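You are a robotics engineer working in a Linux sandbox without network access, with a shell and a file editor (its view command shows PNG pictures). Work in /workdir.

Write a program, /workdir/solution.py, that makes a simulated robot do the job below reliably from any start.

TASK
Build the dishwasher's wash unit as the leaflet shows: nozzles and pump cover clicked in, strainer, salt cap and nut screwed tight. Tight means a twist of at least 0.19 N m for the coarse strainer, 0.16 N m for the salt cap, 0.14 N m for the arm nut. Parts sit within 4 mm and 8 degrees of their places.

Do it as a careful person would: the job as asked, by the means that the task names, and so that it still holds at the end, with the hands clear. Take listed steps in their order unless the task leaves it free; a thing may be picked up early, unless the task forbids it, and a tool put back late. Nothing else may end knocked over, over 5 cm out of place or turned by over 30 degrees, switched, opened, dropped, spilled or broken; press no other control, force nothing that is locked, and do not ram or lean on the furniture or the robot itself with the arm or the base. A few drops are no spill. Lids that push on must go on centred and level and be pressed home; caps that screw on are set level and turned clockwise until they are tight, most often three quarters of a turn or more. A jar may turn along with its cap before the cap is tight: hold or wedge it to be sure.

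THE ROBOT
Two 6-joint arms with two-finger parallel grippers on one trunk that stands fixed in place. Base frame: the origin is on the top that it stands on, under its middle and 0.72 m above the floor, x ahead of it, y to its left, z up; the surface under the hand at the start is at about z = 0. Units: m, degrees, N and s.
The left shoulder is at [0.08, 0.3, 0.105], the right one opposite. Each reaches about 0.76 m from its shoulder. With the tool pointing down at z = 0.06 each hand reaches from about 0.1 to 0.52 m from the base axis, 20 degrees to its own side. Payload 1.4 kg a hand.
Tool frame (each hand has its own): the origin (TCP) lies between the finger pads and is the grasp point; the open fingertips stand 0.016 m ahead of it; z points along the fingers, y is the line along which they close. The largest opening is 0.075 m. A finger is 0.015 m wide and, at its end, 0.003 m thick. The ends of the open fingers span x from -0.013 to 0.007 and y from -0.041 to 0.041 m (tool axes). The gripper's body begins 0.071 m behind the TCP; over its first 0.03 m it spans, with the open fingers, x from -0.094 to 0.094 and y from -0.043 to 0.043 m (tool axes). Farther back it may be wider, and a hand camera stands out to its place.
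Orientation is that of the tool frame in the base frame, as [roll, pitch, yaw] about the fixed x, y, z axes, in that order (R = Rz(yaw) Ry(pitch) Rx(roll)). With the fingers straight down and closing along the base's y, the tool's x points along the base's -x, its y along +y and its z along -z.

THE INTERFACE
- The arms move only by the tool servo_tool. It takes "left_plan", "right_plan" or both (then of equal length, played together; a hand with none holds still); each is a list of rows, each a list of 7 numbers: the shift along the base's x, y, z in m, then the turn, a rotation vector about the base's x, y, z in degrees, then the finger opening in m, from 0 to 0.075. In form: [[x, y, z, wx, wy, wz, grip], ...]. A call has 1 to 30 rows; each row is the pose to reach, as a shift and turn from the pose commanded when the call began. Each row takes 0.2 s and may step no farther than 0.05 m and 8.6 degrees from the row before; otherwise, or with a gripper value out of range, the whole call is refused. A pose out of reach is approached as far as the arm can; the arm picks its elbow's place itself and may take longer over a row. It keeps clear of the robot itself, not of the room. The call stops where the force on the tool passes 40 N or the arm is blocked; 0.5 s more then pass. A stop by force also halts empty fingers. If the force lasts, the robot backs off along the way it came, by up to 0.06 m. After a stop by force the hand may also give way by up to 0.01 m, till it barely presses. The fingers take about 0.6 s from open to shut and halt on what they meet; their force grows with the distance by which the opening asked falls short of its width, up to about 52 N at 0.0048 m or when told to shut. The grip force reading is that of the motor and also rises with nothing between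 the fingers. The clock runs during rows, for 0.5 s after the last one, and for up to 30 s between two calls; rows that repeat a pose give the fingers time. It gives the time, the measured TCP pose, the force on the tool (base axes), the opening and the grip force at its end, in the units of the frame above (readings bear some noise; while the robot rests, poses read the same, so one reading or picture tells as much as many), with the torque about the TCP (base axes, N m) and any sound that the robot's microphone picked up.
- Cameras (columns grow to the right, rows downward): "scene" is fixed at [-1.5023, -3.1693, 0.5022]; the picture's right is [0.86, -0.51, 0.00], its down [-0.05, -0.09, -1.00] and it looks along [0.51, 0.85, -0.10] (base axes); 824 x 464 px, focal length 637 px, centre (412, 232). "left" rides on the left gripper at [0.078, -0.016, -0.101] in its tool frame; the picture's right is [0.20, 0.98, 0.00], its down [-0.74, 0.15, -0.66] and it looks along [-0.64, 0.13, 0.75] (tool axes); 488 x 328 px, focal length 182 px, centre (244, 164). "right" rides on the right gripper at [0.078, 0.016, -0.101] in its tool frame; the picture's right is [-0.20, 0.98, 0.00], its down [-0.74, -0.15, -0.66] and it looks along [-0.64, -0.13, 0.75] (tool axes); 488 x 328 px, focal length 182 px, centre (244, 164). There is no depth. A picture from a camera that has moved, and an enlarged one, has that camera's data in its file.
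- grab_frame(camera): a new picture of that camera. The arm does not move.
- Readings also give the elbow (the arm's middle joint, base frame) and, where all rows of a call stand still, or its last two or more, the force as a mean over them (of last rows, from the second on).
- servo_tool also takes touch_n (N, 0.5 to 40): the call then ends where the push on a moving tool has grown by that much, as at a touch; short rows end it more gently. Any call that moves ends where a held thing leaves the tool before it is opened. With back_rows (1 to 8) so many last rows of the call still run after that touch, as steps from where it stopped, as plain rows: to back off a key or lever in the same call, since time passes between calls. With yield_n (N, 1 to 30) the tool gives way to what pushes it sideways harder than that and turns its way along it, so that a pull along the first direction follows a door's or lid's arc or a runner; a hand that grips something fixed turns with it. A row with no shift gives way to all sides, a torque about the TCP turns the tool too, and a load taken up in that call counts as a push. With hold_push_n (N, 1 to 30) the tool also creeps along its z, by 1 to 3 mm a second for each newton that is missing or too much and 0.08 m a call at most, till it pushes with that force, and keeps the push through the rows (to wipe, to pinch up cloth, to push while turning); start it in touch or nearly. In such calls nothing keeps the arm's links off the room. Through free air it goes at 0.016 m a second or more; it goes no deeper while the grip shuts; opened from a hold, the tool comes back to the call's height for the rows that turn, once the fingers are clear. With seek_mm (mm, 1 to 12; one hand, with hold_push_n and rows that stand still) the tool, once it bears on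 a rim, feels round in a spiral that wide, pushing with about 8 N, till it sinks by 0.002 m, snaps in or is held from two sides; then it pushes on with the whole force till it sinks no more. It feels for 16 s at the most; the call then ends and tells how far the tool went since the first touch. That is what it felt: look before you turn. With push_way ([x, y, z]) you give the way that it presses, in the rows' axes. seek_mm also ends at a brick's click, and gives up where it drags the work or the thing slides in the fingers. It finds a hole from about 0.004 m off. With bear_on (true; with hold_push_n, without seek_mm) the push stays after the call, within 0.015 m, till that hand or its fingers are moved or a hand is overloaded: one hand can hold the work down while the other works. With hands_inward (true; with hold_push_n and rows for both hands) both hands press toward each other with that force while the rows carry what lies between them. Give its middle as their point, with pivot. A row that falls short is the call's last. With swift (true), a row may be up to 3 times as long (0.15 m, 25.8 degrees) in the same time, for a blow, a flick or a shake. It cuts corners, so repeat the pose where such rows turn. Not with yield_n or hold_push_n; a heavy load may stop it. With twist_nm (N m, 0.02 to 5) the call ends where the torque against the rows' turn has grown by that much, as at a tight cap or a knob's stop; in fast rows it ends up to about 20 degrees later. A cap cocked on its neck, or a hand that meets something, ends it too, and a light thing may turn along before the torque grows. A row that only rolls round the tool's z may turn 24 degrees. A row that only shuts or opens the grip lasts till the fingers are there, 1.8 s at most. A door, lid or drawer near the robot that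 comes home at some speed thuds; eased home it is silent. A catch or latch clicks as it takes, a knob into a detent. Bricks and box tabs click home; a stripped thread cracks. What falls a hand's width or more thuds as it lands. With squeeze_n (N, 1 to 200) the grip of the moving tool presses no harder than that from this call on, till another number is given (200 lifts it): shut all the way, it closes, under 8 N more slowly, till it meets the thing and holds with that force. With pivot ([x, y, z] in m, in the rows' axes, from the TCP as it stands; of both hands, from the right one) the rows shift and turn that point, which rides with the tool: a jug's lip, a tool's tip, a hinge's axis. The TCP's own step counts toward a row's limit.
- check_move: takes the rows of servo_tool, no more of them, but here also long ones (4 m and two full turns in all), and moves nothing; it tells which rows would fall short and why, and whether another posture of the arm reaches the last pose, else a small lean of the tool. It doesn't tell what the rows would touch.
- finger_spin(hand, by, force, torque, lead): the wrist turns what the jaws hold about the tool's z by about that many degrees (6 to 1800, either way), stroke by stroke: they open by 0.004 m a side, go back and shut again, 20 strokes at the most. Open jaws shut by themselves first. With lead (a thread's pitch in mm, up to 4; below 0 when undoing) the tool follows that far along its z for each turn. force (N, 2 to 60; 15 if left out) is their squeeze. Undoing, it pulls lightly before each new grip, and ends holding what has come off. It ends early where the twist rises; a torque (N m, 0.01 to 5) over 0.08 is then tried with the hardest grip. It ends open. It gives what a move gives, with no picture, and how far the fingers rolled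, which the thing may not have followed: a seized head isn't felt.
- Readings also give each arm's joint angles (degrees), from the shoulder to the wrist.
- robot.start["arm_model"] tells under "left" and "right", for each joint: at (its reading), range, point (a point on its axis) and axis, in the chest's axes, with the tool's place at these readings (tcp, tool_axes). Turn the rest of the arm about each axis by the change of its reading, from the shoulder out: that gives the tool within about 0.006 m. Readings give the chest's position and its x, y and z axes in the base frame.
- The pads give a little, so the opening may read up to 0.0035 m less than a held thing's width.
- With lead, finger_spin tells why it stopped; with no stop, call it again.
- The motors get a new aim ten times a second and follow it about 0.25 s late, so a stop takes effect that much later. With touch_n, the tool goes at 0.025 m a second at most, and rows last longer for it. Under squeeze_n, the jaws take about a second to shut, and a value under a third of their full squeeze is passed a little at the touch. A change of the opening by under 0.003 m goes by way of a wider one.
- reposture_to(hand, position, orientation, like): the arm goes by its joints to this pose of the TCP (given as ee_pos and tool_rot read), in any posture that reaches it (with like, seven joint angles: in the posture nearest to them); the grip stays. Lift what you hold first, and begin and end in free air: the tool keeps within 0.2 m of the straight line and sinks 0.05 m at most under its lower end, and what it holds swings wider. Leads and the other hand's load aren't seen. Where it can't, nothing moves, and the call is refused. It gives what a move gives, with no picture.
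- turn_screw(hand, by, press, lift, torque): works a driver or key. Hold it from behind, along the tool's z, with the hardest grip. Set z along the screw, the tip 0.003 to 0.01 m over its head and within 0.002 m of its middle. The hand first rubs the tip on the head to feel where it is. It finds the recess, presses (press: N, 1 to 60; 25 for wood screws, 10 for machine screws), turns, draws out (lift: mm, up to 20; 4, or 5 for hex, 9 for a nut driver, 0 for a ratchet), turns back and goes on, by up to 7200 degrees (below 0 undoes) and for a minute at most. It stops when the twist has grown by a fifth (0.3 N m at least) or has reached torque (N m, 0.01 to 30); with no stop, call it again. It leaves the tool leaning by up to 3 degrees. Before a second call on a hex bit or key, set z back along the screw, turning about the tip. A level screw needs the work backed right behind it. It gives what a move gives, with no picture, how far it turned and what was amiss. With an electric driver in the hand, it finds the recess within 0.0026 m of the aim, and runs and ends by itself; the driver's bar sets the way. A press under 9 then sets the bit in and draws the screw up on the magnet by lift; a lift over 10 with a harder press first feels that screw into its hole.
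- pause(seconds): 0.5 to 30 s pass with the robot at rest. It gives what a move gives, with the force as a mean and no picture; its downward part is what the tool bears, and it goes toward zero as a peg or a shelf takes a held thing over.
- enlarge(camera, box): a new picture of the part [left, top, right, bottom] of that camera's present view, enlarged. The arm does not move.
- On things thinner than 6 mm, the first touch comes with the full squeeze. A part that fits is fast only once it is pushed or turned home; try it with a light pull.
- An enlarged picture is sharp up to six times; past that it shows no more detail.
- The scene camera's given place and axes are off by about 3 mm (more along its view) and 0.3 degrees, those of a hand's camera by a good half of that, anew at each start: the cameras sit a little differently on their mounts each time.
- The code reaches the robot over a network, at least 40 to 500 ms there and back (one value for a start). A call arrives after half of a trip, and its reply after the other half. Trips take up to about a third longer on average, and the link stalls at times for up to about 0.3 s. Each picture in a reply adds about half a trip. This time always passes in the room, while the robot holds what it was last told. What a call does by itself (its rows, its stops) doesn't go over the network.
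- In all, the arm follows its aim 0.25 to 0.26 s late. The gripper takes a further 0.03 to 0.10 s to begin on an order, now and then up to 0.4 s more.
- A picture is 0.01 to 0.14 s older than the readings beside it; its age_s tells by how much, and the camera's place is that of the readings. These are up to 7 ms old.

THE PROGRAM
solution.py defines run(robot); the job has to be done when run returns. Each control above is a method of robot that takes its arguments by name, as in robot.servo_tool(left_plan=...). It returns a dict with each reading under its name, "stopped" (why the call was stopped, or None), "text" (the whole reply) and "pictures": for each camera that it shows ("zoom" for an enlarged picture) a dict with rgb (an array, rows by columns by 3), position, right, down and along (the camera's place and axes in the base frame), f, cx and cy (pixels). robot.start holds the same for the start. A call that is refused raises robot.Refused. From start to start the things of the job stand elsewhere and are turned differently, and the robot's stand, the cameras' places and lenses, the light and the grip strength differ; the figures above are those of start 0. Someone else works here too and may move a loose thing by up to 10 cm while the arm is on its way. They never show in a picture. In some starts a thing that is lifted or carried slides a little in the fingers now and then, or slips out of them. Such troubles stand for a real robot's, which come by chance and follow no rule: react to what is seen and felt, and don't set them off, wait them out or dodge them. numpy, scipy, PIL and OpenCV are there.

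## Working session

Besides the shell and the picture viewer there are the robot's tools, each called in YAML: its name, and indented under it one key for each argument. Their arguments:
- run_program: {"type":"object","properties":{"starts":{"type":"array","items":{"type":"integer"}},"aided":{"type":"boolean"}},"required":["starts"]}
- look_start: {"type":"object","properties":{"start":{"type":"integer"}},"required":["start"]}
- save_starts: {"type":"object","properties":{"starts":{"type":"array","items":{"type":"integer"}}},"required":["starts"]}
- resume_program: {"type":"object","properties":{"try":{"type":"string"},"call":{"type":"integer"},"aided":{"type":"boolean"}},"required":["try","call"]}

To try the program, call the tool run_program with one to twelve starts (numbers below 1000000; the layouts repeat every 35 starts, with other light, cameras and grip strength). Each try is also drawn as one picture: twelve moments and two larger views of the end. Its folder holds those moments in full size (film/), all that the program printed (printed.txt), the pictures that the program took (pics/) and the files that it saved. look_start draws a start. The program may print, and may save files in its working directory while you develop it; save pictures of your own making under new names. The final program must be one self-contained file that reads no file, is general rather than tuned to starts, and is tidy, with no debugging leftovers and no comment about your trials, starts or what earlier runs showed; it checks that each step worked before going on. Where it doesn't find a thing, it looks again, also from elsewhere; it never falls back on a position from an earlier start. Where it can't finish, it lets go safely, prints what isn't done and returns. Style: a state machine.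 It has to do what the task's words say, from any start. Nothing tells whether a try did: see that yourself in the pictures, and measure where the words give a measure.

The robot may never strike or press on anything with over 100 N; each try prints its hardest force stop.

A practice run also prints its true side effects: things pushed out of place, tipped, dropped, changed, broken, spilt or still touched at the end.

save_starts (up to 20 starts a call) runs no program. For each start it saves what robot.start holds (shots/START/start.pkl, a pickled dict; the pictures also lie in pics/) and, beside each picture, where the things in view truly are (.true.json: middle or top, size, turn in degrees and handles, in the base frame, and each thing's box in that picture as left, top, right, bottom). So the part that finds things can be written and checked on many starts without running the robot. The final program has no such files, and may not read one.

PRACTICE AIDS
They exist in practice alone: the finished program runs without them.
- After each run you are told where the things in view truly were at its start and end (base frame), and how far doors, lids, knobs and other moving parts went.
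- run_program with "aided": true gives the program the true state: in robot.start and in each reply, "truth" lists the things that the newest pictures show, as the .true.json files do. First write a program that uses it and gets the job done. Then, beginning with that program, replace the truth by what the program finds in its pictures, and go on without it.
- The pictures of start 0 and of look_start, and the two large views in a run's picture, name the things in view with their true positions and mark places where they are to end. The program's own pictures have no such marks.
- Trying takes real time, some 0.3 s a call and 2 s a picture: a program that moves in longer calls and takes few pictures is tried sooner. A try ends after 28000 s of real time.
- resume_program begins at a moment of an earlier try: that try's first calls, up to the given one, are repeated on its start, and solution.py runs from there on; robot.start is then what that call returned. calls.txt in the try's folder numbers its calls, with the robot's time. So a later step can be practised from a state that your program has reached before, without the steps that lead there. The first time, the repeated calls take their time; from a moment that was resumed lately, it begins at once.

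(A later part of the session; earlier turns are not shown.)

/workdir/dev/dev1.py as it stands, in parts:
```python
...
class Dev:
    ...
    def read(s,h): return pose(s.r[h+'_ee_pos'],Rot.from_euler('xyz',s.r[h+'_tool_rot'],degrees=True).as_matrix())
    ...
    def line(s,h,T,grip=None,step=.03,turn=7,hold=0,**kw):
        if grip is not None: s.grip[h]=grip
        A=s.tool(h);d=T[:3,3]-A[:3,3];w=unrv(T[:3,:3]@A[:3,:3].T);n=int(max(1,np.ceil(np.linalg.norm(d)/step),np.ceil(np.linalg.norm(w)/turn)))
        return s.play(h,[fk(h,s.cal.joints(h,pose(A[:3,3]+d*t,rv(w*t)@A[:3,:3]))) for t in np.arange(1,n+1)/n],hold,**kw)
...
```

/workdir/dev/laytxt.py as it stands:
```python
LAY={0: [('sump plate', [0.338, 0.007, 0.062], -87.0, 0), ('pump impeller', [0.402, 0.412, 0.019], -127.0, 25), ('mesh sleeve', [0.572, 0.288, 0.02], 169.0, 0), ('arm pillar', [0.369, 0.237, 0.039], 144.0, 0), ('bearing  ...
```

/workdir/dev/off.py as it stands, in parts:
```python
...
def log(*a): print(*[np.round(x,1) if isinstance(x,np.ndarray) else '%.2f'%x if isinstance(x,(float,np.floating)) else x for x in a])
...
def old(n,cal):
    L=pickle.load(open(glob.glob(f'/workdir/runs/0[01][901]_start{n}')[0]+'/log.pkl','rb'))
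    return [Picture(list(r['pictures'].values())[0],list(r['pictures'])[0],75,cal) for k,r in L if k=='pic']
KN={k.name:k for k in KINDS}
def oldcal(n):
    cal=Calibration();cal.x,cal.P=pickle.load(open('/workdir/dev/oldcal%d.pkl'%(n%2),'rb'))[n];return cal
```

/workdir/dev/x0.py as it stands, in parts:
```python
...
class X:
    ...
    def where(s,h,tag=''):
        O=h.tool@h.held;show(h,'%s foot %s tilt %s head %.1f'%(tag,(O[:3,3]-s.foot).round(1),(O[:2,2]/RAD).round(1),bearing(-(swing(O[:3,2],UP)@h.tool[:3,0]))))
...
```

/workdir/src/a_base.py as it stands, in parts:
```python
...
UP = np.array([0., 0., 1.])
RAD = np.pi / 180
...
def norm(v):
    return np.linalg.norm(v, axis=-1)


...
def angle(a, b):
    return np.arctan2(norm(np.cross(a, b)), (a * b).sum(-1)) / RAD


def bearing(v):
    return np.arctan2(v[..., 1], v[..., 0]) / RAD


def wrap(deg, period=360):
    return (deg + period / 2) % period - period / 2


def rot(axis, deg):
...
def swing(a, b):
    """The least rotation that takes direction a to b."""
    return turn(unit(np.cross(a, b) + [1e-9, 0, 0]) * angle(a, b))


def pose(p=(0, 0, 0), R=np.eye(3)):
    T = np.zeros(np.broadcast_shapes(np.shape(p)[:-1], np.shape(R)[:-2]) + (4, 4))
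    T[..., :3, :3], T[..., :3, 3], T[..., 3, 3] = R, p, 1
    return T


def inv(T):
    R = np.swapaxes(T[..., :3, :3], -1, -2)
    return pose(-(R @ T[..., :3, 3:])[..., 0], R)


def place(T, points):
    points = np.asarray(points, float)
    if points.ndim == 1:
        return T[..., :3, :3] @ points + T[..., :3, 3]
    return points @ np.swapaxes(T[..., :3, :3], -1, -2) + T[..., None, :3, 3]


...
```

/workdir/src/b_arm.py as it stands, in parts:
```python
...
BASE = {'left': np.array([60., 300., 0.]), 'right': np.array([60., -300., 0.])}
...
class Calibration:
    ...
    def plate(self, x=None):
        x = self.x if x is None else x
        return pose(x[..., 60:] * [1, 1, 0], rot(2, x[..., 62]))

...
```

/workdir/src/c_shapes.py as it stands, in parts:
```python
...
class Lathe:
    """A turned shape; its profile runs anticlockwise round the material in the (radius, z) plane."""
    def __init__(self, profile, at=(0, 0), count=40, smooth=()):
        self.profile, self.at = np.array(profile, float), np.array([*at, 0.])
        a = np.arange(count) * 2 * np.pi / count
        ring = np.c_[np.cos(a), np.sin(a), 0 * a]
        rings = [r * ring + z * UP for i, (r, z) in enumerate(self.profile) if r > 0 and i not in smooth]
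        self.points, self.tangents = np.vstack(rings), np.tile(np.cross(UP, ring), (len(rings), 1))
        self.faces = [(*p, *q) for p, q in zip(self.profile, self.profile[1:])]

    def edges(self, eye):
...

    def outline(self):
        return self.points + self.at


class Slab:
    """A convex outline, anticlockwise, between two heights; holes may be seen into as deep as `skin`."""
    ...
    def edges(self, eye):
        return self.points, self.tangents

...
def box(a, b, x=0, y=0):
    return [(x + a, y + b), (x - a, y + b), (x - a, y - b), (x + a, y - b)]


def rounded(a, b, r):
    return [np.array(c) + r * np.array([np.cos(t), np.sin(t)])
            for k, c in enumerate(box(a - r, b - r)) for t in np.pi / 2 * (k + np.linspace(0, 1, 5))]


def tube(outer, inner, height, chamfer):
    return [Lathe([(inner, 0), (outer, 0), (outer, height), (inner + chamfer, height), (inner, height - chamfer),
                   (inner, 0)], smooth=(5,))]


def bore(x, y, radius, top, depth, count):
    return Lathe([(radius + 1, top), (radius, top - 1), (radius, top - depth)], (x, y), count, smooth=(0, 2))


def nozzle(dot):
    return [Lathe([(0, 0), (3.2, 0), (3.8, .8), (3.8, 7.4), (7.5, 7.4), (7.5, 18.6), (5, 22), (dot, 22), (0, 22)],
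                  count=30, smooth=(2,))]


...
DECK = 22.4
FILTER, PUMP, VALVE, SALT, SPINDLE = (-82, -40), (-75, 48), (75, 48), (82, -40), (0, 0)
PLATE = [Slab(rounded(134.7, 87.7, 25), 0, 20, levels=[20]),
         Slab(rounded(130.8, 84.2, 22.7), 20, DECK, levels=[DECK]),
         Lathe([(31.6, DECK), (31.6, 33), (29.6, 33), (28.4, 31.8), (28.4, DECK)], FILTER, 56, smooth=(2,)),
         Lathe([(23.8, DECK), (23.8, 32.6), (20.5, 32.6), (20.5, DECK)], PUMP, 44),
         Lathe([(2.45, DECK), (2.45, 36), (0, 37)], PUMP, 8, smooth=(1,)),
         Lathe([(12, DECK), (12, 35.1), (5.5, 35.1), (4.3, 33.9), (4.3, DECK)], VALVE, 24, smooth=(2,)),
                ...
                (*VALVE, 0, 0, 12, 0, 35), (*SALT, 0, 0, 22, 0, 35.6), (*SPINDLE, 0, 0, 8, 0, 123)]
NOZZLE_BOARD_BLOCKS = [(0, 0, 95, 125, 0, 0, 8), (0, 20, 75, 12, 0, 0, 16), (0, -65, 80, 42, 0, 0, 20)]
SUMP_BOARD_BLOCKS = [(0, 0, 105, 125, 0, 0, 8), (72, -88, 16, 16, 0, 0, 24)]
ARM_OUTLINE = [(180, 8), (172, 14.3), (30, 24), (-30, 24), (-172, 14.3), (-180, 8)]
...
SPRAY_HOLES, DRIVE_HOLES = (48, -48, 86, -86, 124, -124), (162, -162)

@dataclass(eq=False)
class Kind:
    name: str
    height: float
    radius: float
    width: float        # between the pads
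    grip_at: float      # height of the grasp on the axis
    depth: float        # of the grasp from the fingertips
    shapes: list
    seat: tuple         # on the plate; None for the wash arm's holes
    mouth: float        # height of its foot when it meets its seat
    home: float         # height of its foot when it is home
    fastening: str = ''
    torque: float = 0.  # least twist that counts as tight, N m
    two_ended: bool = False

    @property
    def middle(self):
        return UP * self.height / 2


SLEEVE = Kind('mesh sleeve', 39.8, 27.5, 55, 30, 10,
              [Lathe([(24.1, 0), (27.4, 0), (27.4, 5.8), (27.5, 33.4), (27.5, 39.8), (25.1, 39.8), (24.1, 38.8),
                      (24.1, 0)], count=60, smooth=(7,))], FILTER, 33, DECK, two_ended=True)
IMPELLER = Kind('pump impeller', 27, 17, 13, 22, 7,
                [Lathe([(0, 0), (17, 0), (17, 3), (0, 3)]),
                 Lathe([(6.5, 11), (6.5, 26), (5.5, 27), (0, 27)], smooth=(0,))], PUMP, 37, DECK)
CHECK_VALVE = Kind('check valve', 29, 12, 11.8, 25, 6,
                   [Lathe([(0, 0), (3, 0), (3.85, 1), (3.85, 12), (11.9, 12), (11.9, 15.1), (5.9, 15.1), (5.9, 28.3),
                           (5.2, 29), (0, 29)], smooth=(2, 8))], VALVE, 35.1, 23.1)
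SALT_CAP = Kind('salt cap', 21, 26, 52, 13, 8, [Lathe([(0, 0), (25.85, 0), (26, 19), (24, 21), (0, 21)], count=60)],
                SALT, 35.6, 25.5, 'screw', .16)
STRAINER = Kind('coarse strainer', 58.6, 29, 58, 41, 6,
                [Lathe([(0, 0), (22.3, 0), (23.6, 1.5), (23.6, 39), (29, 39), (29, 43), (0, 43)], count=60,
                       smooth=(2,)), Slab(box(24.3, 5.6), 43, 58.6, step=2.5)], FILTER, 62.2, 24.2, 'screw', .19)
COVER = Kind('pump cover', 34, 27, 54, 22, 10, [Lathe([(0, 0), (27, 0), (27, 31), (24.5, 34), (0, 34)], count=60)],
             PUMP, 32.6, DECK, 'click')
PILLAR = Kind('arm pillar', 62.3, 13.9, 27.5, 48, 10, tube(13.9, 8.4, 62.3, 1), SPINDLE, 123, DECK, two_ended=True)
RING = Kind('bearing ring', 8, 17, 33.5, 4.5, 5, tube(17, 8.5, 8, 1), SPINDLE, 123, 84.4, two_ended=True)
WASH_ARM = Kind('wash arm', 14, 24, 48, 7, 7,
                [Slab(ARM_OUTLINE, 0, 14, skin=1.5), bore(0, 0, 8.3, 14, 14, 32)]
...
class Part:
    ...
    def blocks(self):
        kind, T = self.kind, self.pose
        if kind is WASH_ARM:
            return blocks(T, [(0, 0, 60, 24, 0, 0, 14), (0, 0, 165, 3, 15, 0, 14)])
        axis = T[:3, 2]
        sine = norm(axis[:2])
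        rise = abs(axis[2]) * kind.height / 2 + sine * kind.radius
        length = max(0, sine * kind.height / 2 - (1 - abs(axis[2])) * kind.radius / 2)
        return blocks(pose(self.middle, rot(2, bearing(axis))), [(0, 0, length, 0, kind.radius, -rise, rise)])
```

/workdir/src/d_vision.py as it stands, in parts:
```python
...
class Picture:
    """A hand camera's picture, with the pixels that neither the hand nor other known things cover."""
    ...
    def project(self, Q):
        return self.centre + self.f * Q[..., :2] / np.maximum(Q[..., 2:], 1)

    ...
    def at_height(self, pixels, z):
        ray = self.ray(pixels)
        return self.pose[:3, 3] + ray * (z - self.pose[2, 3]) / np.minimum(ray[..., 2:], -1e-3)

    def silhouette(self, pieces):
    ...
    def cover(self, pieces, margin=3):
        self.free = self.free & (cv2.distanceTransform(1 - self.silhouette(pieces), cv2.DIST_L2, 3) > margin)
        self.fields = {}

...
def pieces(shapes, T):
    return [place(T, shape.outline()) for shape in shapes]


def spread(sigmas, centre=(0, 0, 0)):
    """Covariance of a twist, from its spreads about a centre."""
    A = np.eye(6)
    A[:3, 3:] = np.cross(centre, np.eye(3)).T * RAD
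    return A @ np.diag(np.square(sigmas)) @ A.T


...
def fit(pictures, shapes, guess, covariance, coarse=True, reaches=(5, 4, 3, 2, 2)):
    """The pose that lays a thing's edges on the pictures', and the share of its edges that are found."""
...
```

View /workdir/pics/a.png

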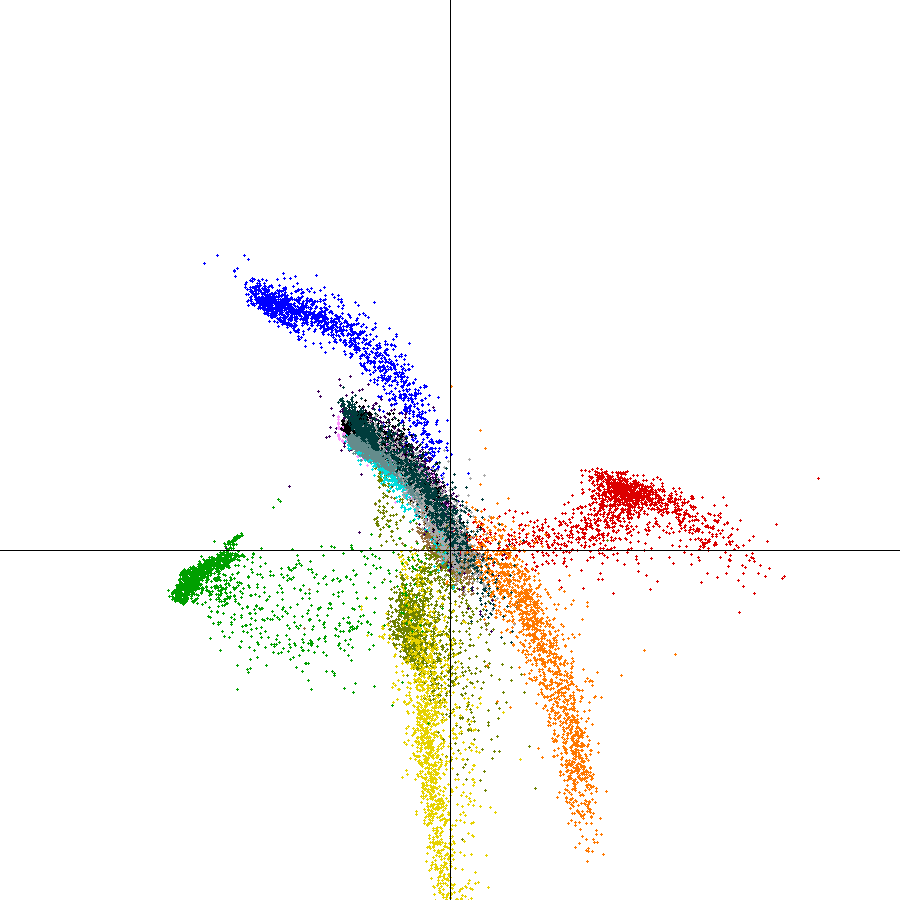

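```bash
cd /workdir; python - <<'E'
import re
s=open('src/c_shapes.py').read()
# convex pieces per shape
s=s.replace('''    def outline(self):
        return self.points + self.at
''','''    def solids(self):
        """Convex pieces, as points, that together fill its outline."""
        return [np.vstack([r0 * self.ring + z0 * UP, r1 * self.ring + z1 * UP]) + self.at
                for r0, z0, r1, z1 in self.faces if z1 > z0]
''').replace('''    def outline(self):
        return self.corners
''','''    def solids(self):
        return [self.corners]
''').replace("ring = np.c_[np.cos(a), np.sin(a), 0 * a]\n        rings = [r * ring +","self.ring = np.c_[np.cos(a), np.sin(a), 0 * a]\n        rings = [r * self.ring +").replace("np.tile(np.cross(UP, ring), (len(rings), 1))","np.tile(np.cross(UP, self.ring), (len(rings), 1))")
a=s.index("@dataclass(eq=False)\nclass Kind");b=s.index("@dataclass(eq=False)\nclass Part")
s=s[:a]+'''@dataclass(eq=False)
class Kind:
    name: str
    colour: str
    height: float
    radius: float
    shapes: list
    width: float        # between the pads
    grip_at: float      # height of the grasp on the axis
    depth: float        # of the grasp from the fingertips
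    seat: tuple         # on the plate; None for the wash arm's holes
    mouth: float        # height of its foot when it meets its seat
    home: float         # height of its foot when it is home
    drop: float = 0.    # how far over home it is let go
    clicks: bool = False
    torque: float = 0.  # least twist that counts as tight, N m
    pitch: float = 0.
    two_ended: bool = False

    @property
    def middle(self):
        return UP * self.height / 2

    @property
    def size(self):
        return max(self.height, 2 * self.radius)

    @property
    def gape(self):
        """How far the fingers open for it."""
        return min(self.width + 16, 75)

    def rise(self, axis):
        """Half its height when its axis points this way."""
        return abs(axis[2]) * self.height / 2 + norm(axis[:2]) * self.radius


SLEEVE = Kind('mesh sleeve', 'grey', 39.9, 27.6,
              [Lathe([(24.2, 0), (27.5, 0), (27.5, 5.8), (27.6, 33.5), (27.6, 39.9), (25.2, 39.9), (24.2, 38.9),
                      (24.2, 0)], count=60, smooth=(7,))], 55, 30, 10, FILTER, 33, DECK, two_ended=True)
IMPELLER = Kind('pump impeller', 'yellow', 27, 17,
                [Lathe([(0, 0), (17, 0), (17, 3), (0, 3)]),
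                 Lathe([(6.5, 11), (6.5, 26), (5.5, 27), (0, 27)], smooth=(0,))], 13, 22, 7, PUMP, 37, DECK)
CHECK_VALVE = Kind('check valve', 'red', 29, 12,
                   [Lathe([(0, 0), (3, 0), (3.9, 1), (3.9, 12), (12, 12), (12, 15.1), (6, 15.1), (6, 28.3), (5.2, 29),
                           (0, 29)], smooth=(2, 8))], 12, 25, 6, VALVE, 35.1, 23.8)
SALT_CAP = Kind('salt cap', 'green', 21, 26, [Lathe([(0, 0), (25.85, 0), (26, 19), (24, 21), (0, 21)], count=60)],
                52, 13, 8, SALT, 35.6, 25.5, torque=.16, pitch=4)
STRAINER = Kind('coarse strainer', 'black', 58.6, 29,
                [Lathe([(0, 0), (22.3, 0), (23.6, 1.5), (23.6, 39), (29, 39), (29, 43), (0, 43)], count=60,
                       smooth=(2,))], 58, 41, 6, FILTER, 62.2, 24.2, torque=.19, pitch=4)
COVER = Kind('pump cover', 'white', 34, 27, [Lathe([(0, 0), (27, 0), (27, 31), (24.5, 34), (0, 34)], count=60)],
             54, 22, 10, PUMP, 32.6, DECK, clicks=True)
PILLAR = Kind('arm pillar', 'black', 62.3, 13.9, tube(13.9, 8.4, 62.3, 1),
              27.5, 48, 10, SPINDLE, 123, DECK, two_ended=True)
RING = Kind('bearing ring', 'white', 8, 17, tube(17, 8.5, 8, 1), 33.5, 4.5, 5, SPINDLE, 123, 84.4, two_ended=True)
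WASH_ARM = Kind('wash arm', 'grey', 14, 24,
                [Slab(ARM_OUTLINE, 0, 14, skin=1.5), bore(0, 0, 8.3, 14, 14, 32)]
                + [bore(x, 0, 4.1, 14, 14, 16) for x in SPRAY_HOLES + DRIVE_HOLES], 48, 7, 7, SPINDLE, 123, 92.3)
WASHER = Kind('thrust washer', 'yellow', 3.4, 16, tube(16, 8.5, 3.4, .8),
              31.5, 1.7, 4, SPINDLE, 123, 106.3, drop=5, two_ended=True)
NUT = Kind('arm nut', 'black', 21.6, 17,
           [Lathe([(0, 0), (17, 0), (17, 14.5), (15.8, 18.6), (7.3, 21.5), (0, 21.6)], smooth=(4,))],
           34, 11, 7, SPINDLE, 123, 110.6, torque=.14, pitch=2)
SPRAY = Kind('spray nozzle', 'blue', 22, 7.5, nozzle(1.6), 15, 16.5, 5, None, 106.3, 98.9, clicks=True)
DRIVE = Kind('drive nozzle', 'orange', 22, 7.5, nozzle(2.7), 15, 16.5, 5, None, 106.3, 98.9, clicks=True)
HOLES = {SPRAY: SPRAY_HOLES, DRIVE: DRIVE_HOLES}
LEAFLET = [SLEEVE, IMPELLER, CHECK_VALVE, SALT_CAP, STRAINER, COVER, PILLAR, RING, WASH_ARM, WASHER, NUT,
           *[SPRAY] * 6, *[DRIVE] * 2]
KINDS = list(dict.fromkeys(LEAFLET))  #dbg


'''+s[b:]
s=s.replace('''        axis = T[:3, 2]
        sine = norm(axis[:2])
        rise = abs(axis[2]) * kind.height / 2 + sine * kind.radius
        length = max(0, sine * kind.height / 2 - (1 - abs(axis[2])) * kind.radius / 2)
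''','''        axis = T[:3, 2]
        rise = kind.rise(axis)
        length = max(0, norm(axis[:2]) * kind.height / 2 - (1 - abs(axis[2])) * kind.radius / 2)
''')
s=s.replace("NOZZLE_BOARD_BLOCKS = [","ARM_REST_BLOCKS = [(0, 0, 63, 30, 0, 0, 12)]\nNOZZLE_BOARD_BLOCKS = [")
open('src/c_shapes.py','w').write(s)
s=open('src/d_vision.py').read()
s=s.replace("return [place(T, shape.outline()) for shape in shapes]","return [place(T, solid) for shape in shapes for solid in shape.solids()]")
open('src/d_vision.py','w').write(s)
E
cat > src/g_find.py <<'E'
# ---------------------------------------------------------------- finding things

CELL = 4.
MAP = np.stack(np.meshgrid(np.arange(-60, 720, CELL), np.arange(-820, 820, CELL), [0.], indexing='ij'), -1)[:, :, 0]
USUAL_WOOD = np.array([.35, -.43, 4.8])
COLOURS = {  # by redness, blueness and brightness against the table's wood
    'blue': lambda r, b, v: (b > .58) & (r > -.9),
    'green': lambda r, b, v: (r < -.42) & (b < .15),
    'red': lambda r, b, v: (r > .33) & (b > -.13),
    'orange': lambda r, b, v: (r > .2) & (b < -.13),
    'yellow': lambda r, b, v: (r + b < -.27) & (b < -.1) & (abs(r + .14) < .26),
    'grey': lambda r, b, v: (b - r > .27) & (b < .58) & (r > -.5),
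    'black': lambda r, b, v: COLOURS['grey'](r, b, v) & (v < -.1) | (v < -1.05) & (abs(r) < .3) & (abs(b - .2) < .35),
    'white': lambda r, b, v: COLOURS['grey'](r, b, v) & (v > -.25),
}
AXES = np.array([rot(2, around) @ rot(1, tilt) @ UP for tilt in np.arange(0, 181, 22.5)
                 for around in np.linspace(0, 360, max(1, round(16 * np.sin(tilt * RAD))), endpoint=False)])
NOZZLE_BOARD = [Slab(box(95, 125), 0, 8, levels=[8]), Slab(box(80, 42, 0, -65), 8, 20, levels=[20], skin=1.5),
                *[Slab(box(75, 3, 0, y), 8, 16, levels=[16]) for y in (11, 29)],
                *[bore(x, y, 4.5, 21, 12, 8) for x in (-60, -20, 20, 60) for y in (-40, -90)]]
SUMP_BOARD = [Slab(box(105, 125), 0, 8, levels=[8]), Slab(box(16, 16, 72, -88), 8, 24, levels=[24], step=3.)]


def in_reach(points):
    return (points[..., 0] > -40) & (np.minimum(*(norm((points - base)[..., :2]) for base in BASE.values())) < 660)


def shades(picture):
    r, g, b = np.moveaxis(np.log(picture.smooth + 8), 2, 0)
    return np.dstack([r - g, b - g, (r + g + b) / 3])


def wood_shade(picture, otherwise=USUAL_WOOD):
    """The shade of the table in a whole picture."""
    pixels = np.argwhere(picture.free[::3, ::3]) * 3
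    values = shades(picture)[tuple(pixels[in_reach(picture.at_height(pixels[:, ::-1], 0))].T)]
    warm = values[values[:, 0] - values[:, 1] > .45]
    return np.median(warm, 0) if len(warm) > 1000 else otherwise


def coloured(picture, colour):
    return COLOURS[colour](*np.moveaxis(shades(picture) - picture.wood, 2, 0)) & picture.free


def from_above(picture, image, z):
    """An image of a picture's, laid on the map at a height; zero where the map is not seen."""
    Q = place(inv(picture.pose), MAP + z * UP)
    u = np.where(Q[..., 2:] > 20, picture.project(Q), -9).astype(np.float32)
    return cv2.remap((image * picture.free).astype(np.float32), u, None, cv2.INTER_LINEAR)


def best_place(layers, stencils):
    """Slides and turns stencils over layers of the map; the pose where they agree most."""
    options = []
    for yaw in np.arange(0, 180, 3):
        score = in_reach(MAP) * sum(cv2.filter2D(layer, -1, stencil, borderType=cv2.BORDER_CONSTANT)
                                    for layer, stencil in zip(layers, stencils(yaw)))
        options.append((score.max(), pose(MAP.reshape(-1, 3)[score.argmax()], rot(2, yaw))))
    return max(options, key=lambda option: option[0])[1]


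def on_stencil(corners, yaw):
    return np.round((np.array(corners) @ rot(2, yaw)[:2, :2].T / CELL + 55)[:, ::-1] * 16).astype(np.int32)


def grey_patch(pictures, corners, z):
    """Where a flat grey thing of this outline best stands out from the wood."""
    def stencils(yaw):
        inside = cv2.fillPoly(np.zeros((111, 111), np.float32), [on_stencil(corners, yaw)], 1, 8, 4)
        rim = cv2.dilate(inside, np.ones((11, 11))) - inside
        return [inside / inside.sum() - rim / rim.sum()]
    grey = sum(from_above(picture, 2. * coloured(picture, 'grey') - 1, z) for picture in pictures)
    return best_place([np.clip(grey, -1, 1)], stencils)


def either_way(pictures, shapes, T, sigmas):
    """Fits a thing at T and half a turn from it; the better of the two."""
    pictures = sorted(pictures, key=lambda picture: -len(picture.edges(shapes, T)[0]))[:3]
    fits = []
    for half_turn in 0, 180:
        found, _ = fit(pictures, shapes, T @ pose(R=rot(2, half_turn)), spread(sigmas))
        fits.append(fit(pictures, shapes, found, spread(np.multiply(sigmas, .4))))
    return max(fits, key=lambda found: found[1])


def find_plate(picture):
    """The sump plate in one picture, however far off the camera's pose is."""
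    return either_way([picture], PLATE, grey_patch([picture], rounded(135, 88, 25), DECK), (7, 7, 12, 3, 3, 3))


def find_wash_arm(pictures):
    T = pose(12 * UP) @ grey_patch(pictures, ARM_OUTLINE, 22)
    return either_way(pictures, WASH_ARM.shapes, T, (8, 6, 6, 3, 1.5, 2))


def find_board(pictures, shapes):
    """A wooden board on the wooden table, by its edges on the map."""
    corners = shapes[0].corners[::2, :2]

    def stencils(yaw):
        layers = np.zeros((2, 111, 111), np.float32)
        points = on_stencil(corners, yaw)
        for k in range(4):
            for layer, wave in zip(layers, (np.cos, np.sin)):
                cv2.line(layer, points[k], points[k - 1], float(wave(2 * (yaw + 90 * k) * RAD)), 1, 8, 4)
        return layers

    layers, views = 0, .5
    for picture in pictures:
        seen = cv2.erode(from_above(picture, ~coloured(picture, 'grey'), 6), np.ones((5, 5))) > .99
        brightness = from_above(picture, shades(picture)[..., 2], 6)
        gy, gx = cv2.Sobel(brightness, -1, 1, 0), cv2.Sobel(brightness, -1, 0, 1)
        layers = layers + np.array([gx * gx - gy * gy, 2 * gx * gy]) * seen / (gx * gx + gy * gy + .1)
        views = views + seen
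    layers = [cv2.GaussianBlur(np.float32(layer / views), (0, 0), 1) for layer in layers]
    return either_way(pictures, shapes, best_place(layers, stencils), (4, 4, 1.5, .4, .4, 1.5))


def filled(picture, kind, distance):
    """The pixels of a kind's colour, with small gaps and all holes closed."""
    gap = int(np.clip((5 if kind is SLEEVE else 1.5) * picture.f / distance, 1, 31))
    mask = cv2.morphologyEx(coloured(picture, kind.colour).astype(np.uint8), cv2.MORPH_CLOSE, np.ones((gap, gap)))
    outlines, _ = cv2.findContours(mask, cv2.RETR_LIST, cv2.CHAIN_APPROX_SIMPLE)
    for outline in outlines:
        if cv2.contourArea(outline) < (2.5 * kind.size * picture.f / distance) ** 2:
            cv2.drawContours(mask, [outline], 0, 1, -1)
    return mask


def sightings(picture, kind):
    """Places where a whole picture shows a patch of a kind's colour and about its size."""
    _, _, stats, middles = cv2.connectedComponentsWithStats(filled(picture, kind, 330))
    points = picture.at_height(middles[1:], kind.height / 2 + 5)
    Q = place(inv(picture.pose), points)
    areas = stats[1:, 4] * Q[:, 2] ** 3 / picture.f ** 2 / norm(Q)
    share = areas / (kind.radius * (1.1 * kind.height + 2.3 * kind.radius))
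    return points[in_reach(points) & (share > .2) & (share < 3) & (stats[1:, 4] > 7) & (norm(Q) < 620)]


def likeness(picture, kind, T, mask):
    """How well a part at T would explain the pixels of its colour, from 0 to 1."""
    inside = picture.silhouette(pieces(kind.shapes, T))
    around = cv2.distanceTransform(1 - inside, cv2.DIST_L2, 3) < .2 * np.sqrt(inside.sum())
    seen, mask = (inside > 0) & picture.free, mask > 0
    return (seen & mask).sum() / max((seen | around & mask).sum(), .7 * inside.sum(), 1)


def identify(picture, kind, point, floor):
    """A part near a point in an enlarged picture, however it lies: its pose and the trust in it."""
    mask = filled(picture, kind, norm(point - picture.pose[:3, 3]))

    def shrunk(image):
        return cv2.resize(image.astype(np.float32), None, fx=.25, fy=.25, interpolation=cv2.INTER_AREA)

    def resting(axis, pixel):
        middle = picture.at_height(pixel, floor(point) + kind.rise(axis))
        return pose(middle, swing(UP, axis)) @ pose(-kind.middle)

    small, centre, guesses = shrunk(picture.free * (2. * mask - 1)), picture.pixel(point), []
    anchor = np.clip(centre / 4, 0, np.array(small.shape[::-1]) - 1).astype(int)
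    for axis in AXES[AXES[:, 2] > -.1] if kind.two_ended else AXES:
        inside = shrunk(picture.silhouette(pieces(kind.shapes, resting(axis, centre))))
        rim = cv2.dilate(inside, np.ones((7, 7))) - inside
        score = cv2.filter2D(small, -1, (inside - .5 * rim) / max(inside.sum() + .5 * rim.sum(), 1),
                             anchor=tuple(anchor.tolist()), borderType=cv2.BORDER_CONSTANT)
        best = np.array(np.unravel_index(score.argmax(), score.shape))[::-1]
        guesses.append((score.max() + .1 * (axis[2] > .99), axis, centre + 4 * (best - anchor)))
    guesses.sort(key=lambda guess: -guess[0])
    tried, options = [], [(np.eye(4), 0.)]
    for score, axis, pixel in guesses:
        if len(tried) < 6 and score > max(.3, guesses[0][0] - .25) and all(angle(axis, a) > 30 for a in tried):
            tried.append(axis)
            T, _ = fit([picture], kind.shapes, resting(axis, pixel), spread((2, 2, 2.5, 8, 8, .1), kind.middle))
            options.append(appraise(picture, kind, T, (2, 2, 2, 4, 4, .1), mask, coarse=False))
    return max(options, key=lambda option: option[1])


def appraise(picture, kind, guess, sigmas, mask=None, coarse=True):
    """Fits a part near a guess; the trust goes by both its edges and its colour."""
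    T, found = fit([picture], kind.shapes, guess, spread(sigmas, kind.middle), coarse)
    if mask is None:
        mask = filled(picture, kind, norm(T[:3, 3] - picture.pose[:3, 3]))
    picture.__dict__.setdefault('scores', []).append((T, found, likeness(picture, kind, T, mask)))  #dbg
    return T, found * np.sqrt(likeness(picture, kind, T, mask))
E
python - <<'E'
s=open('/workdir/dev/off.py').read()
s=s.replace("    return [Picture(list(r['pictures'].values())[0],list(r['pictures'])[0],75,cal) for k,r in L if k=='pic']","    ps=[Picture(list(r['pictures'].values())[0],list(r['pictures'])[0],75,cal) for k,r in L if k=='pic']\n    for p in ps: p.wood=wood_shade(p)\n    return ps")
open('/workdir/dev/off.py','w').write(s)
E
cat > dev/t.py <<'E'
exec(open('dev/off.py').read());import time
t0=time.time();show=[]
for n in range(int(sys.argv[1]),35,2):
    cal=oldcal(n);ps=old(n,cal);tr={t[0]:t for t in LAY[n]};o=[]
    for p in ps: p.cover(pieces(PLATE,cal.plate()))
    for name,f,per in(('wash arm',lambda:find_wash_arm(ps),180),('nozzle board',lambda:find_board(ps,NOZZLE_BOARD),360),('sump board',lambda:find_board(ps,SUMP_BOARD),360)):
        T,q=f();t=tr[name];o.append('%.2f %3.0f z%3.0f %4.0f'%(q,norm(T[:2,3]-np.array(t[1][:2])*1e3),T[2,3],wrap(bearing(T[:,0])-t[2],per)))
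    print('%2d'%n,' | '.join(o))
print(time.time()-t0)
E
export OMP_NUM_THREADS=1 OPENBLAS_NUM_THREADS=1; (python dev/t.py 0 > /tmp/o0 &  python dev/t.py 1 >/tmp/o1; wait); paste /tmp/o0 /tmp/o1
```

```text
 0 0.95   2 z 11    0 | 0.73   1 z -2   -0 | 0.70   1 z -1   -0	 1 0.91   2 z 10    0 | 0.73   2 z -2   -0 | 0.46   8 z -3    4
 2 0.96   2 z 12   -1 | 0.81   2 z  1   -0 | 0.67 982 z -4   90	
 4 0.97   1 z 11    0 | 0.53  18 z -6 -180 | 0.60   2 z -2    0	
 6 0.97   2 z 11   -0 | 0.26 601 z  2  177 | 0.59   0 z -2   -0	
 8 0.89   2 z 12   -1 | 0.70   1 z -2   -0 | 0.68   2 z -2    0	Traceback (most recent call last):
  File "/workdir/dev/t.py", line 7, in <module>
    T,q=f();t=tr[name];o.append('%.2f %3.0f z%3.0f %4.0f'%(q,norm(T[:2,3]-np.array(t[1][:2])*1e3),T[2,3],wrap(bearing(T[:,0])-t[2],per)))
              ~~^^^^^^
KeyError: 'nozzle board'
Traceback (most recent call last):
  File "/workdir/dev/t.py", line 7, in <module>
    T,q=f();t=tr[name];o.append('%.2f %3.0f z%3.0f %4.0f'%(q,norm(T[:2,3]-np.array(t[1][:2])*1e3),T[2,3],wrap(bearing(T[:,0])-t[2],per)))
              ~~^^^^^^
KeyError: 'sump board'
```

```bash
cd /workdir && wc -l src/*.py dev/*.py
```

```text
   100 src/a_base.py
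   142 src/b_arm.py
   230 src/c_shapes.py
   160 src/d_vision.py
   114 src/e_plan.py
   159 src/f_hand.py
   184 src/g_find.py
    71 dev/arm0.py
    25 dev/bun.py
    94 dev/dev1.py
   134 dev/dev2.py
    11 dev/dv.py
    31 dev/e1.py
    36 dev/e2.py
    14 dev/e3.py
    24 dev/e4.py
    21 dev/e5.py
    28 dev/e6.py
     9 dev/e7.py
    28 dev/e8.py
    42 dev/f1.py
    15 dev/geo.py
    19 dev/hook.py
    23 dev/k1.py
    23 dev/k2.py
    45 dev/kin.py
    41 dev/lay.py
     1 dev/laytxt.py
   102 dev/lib0.py
    19 dev/mos.py
    31 dev/off.py
    24 dev/p1.py
    38 dev/p2.py
    13 dev/p3.py
    17 dev/p4.py
    28 dev/p5.py
     4 dev/pl.py
     9 dev/t.py
     9 dev/tab.py
    10 dev/tab2.py
    14 dev/v.py
   169 dev/vis0.py
   107 dev/x0.py
    20 dev/x1.py
  2438 total
```

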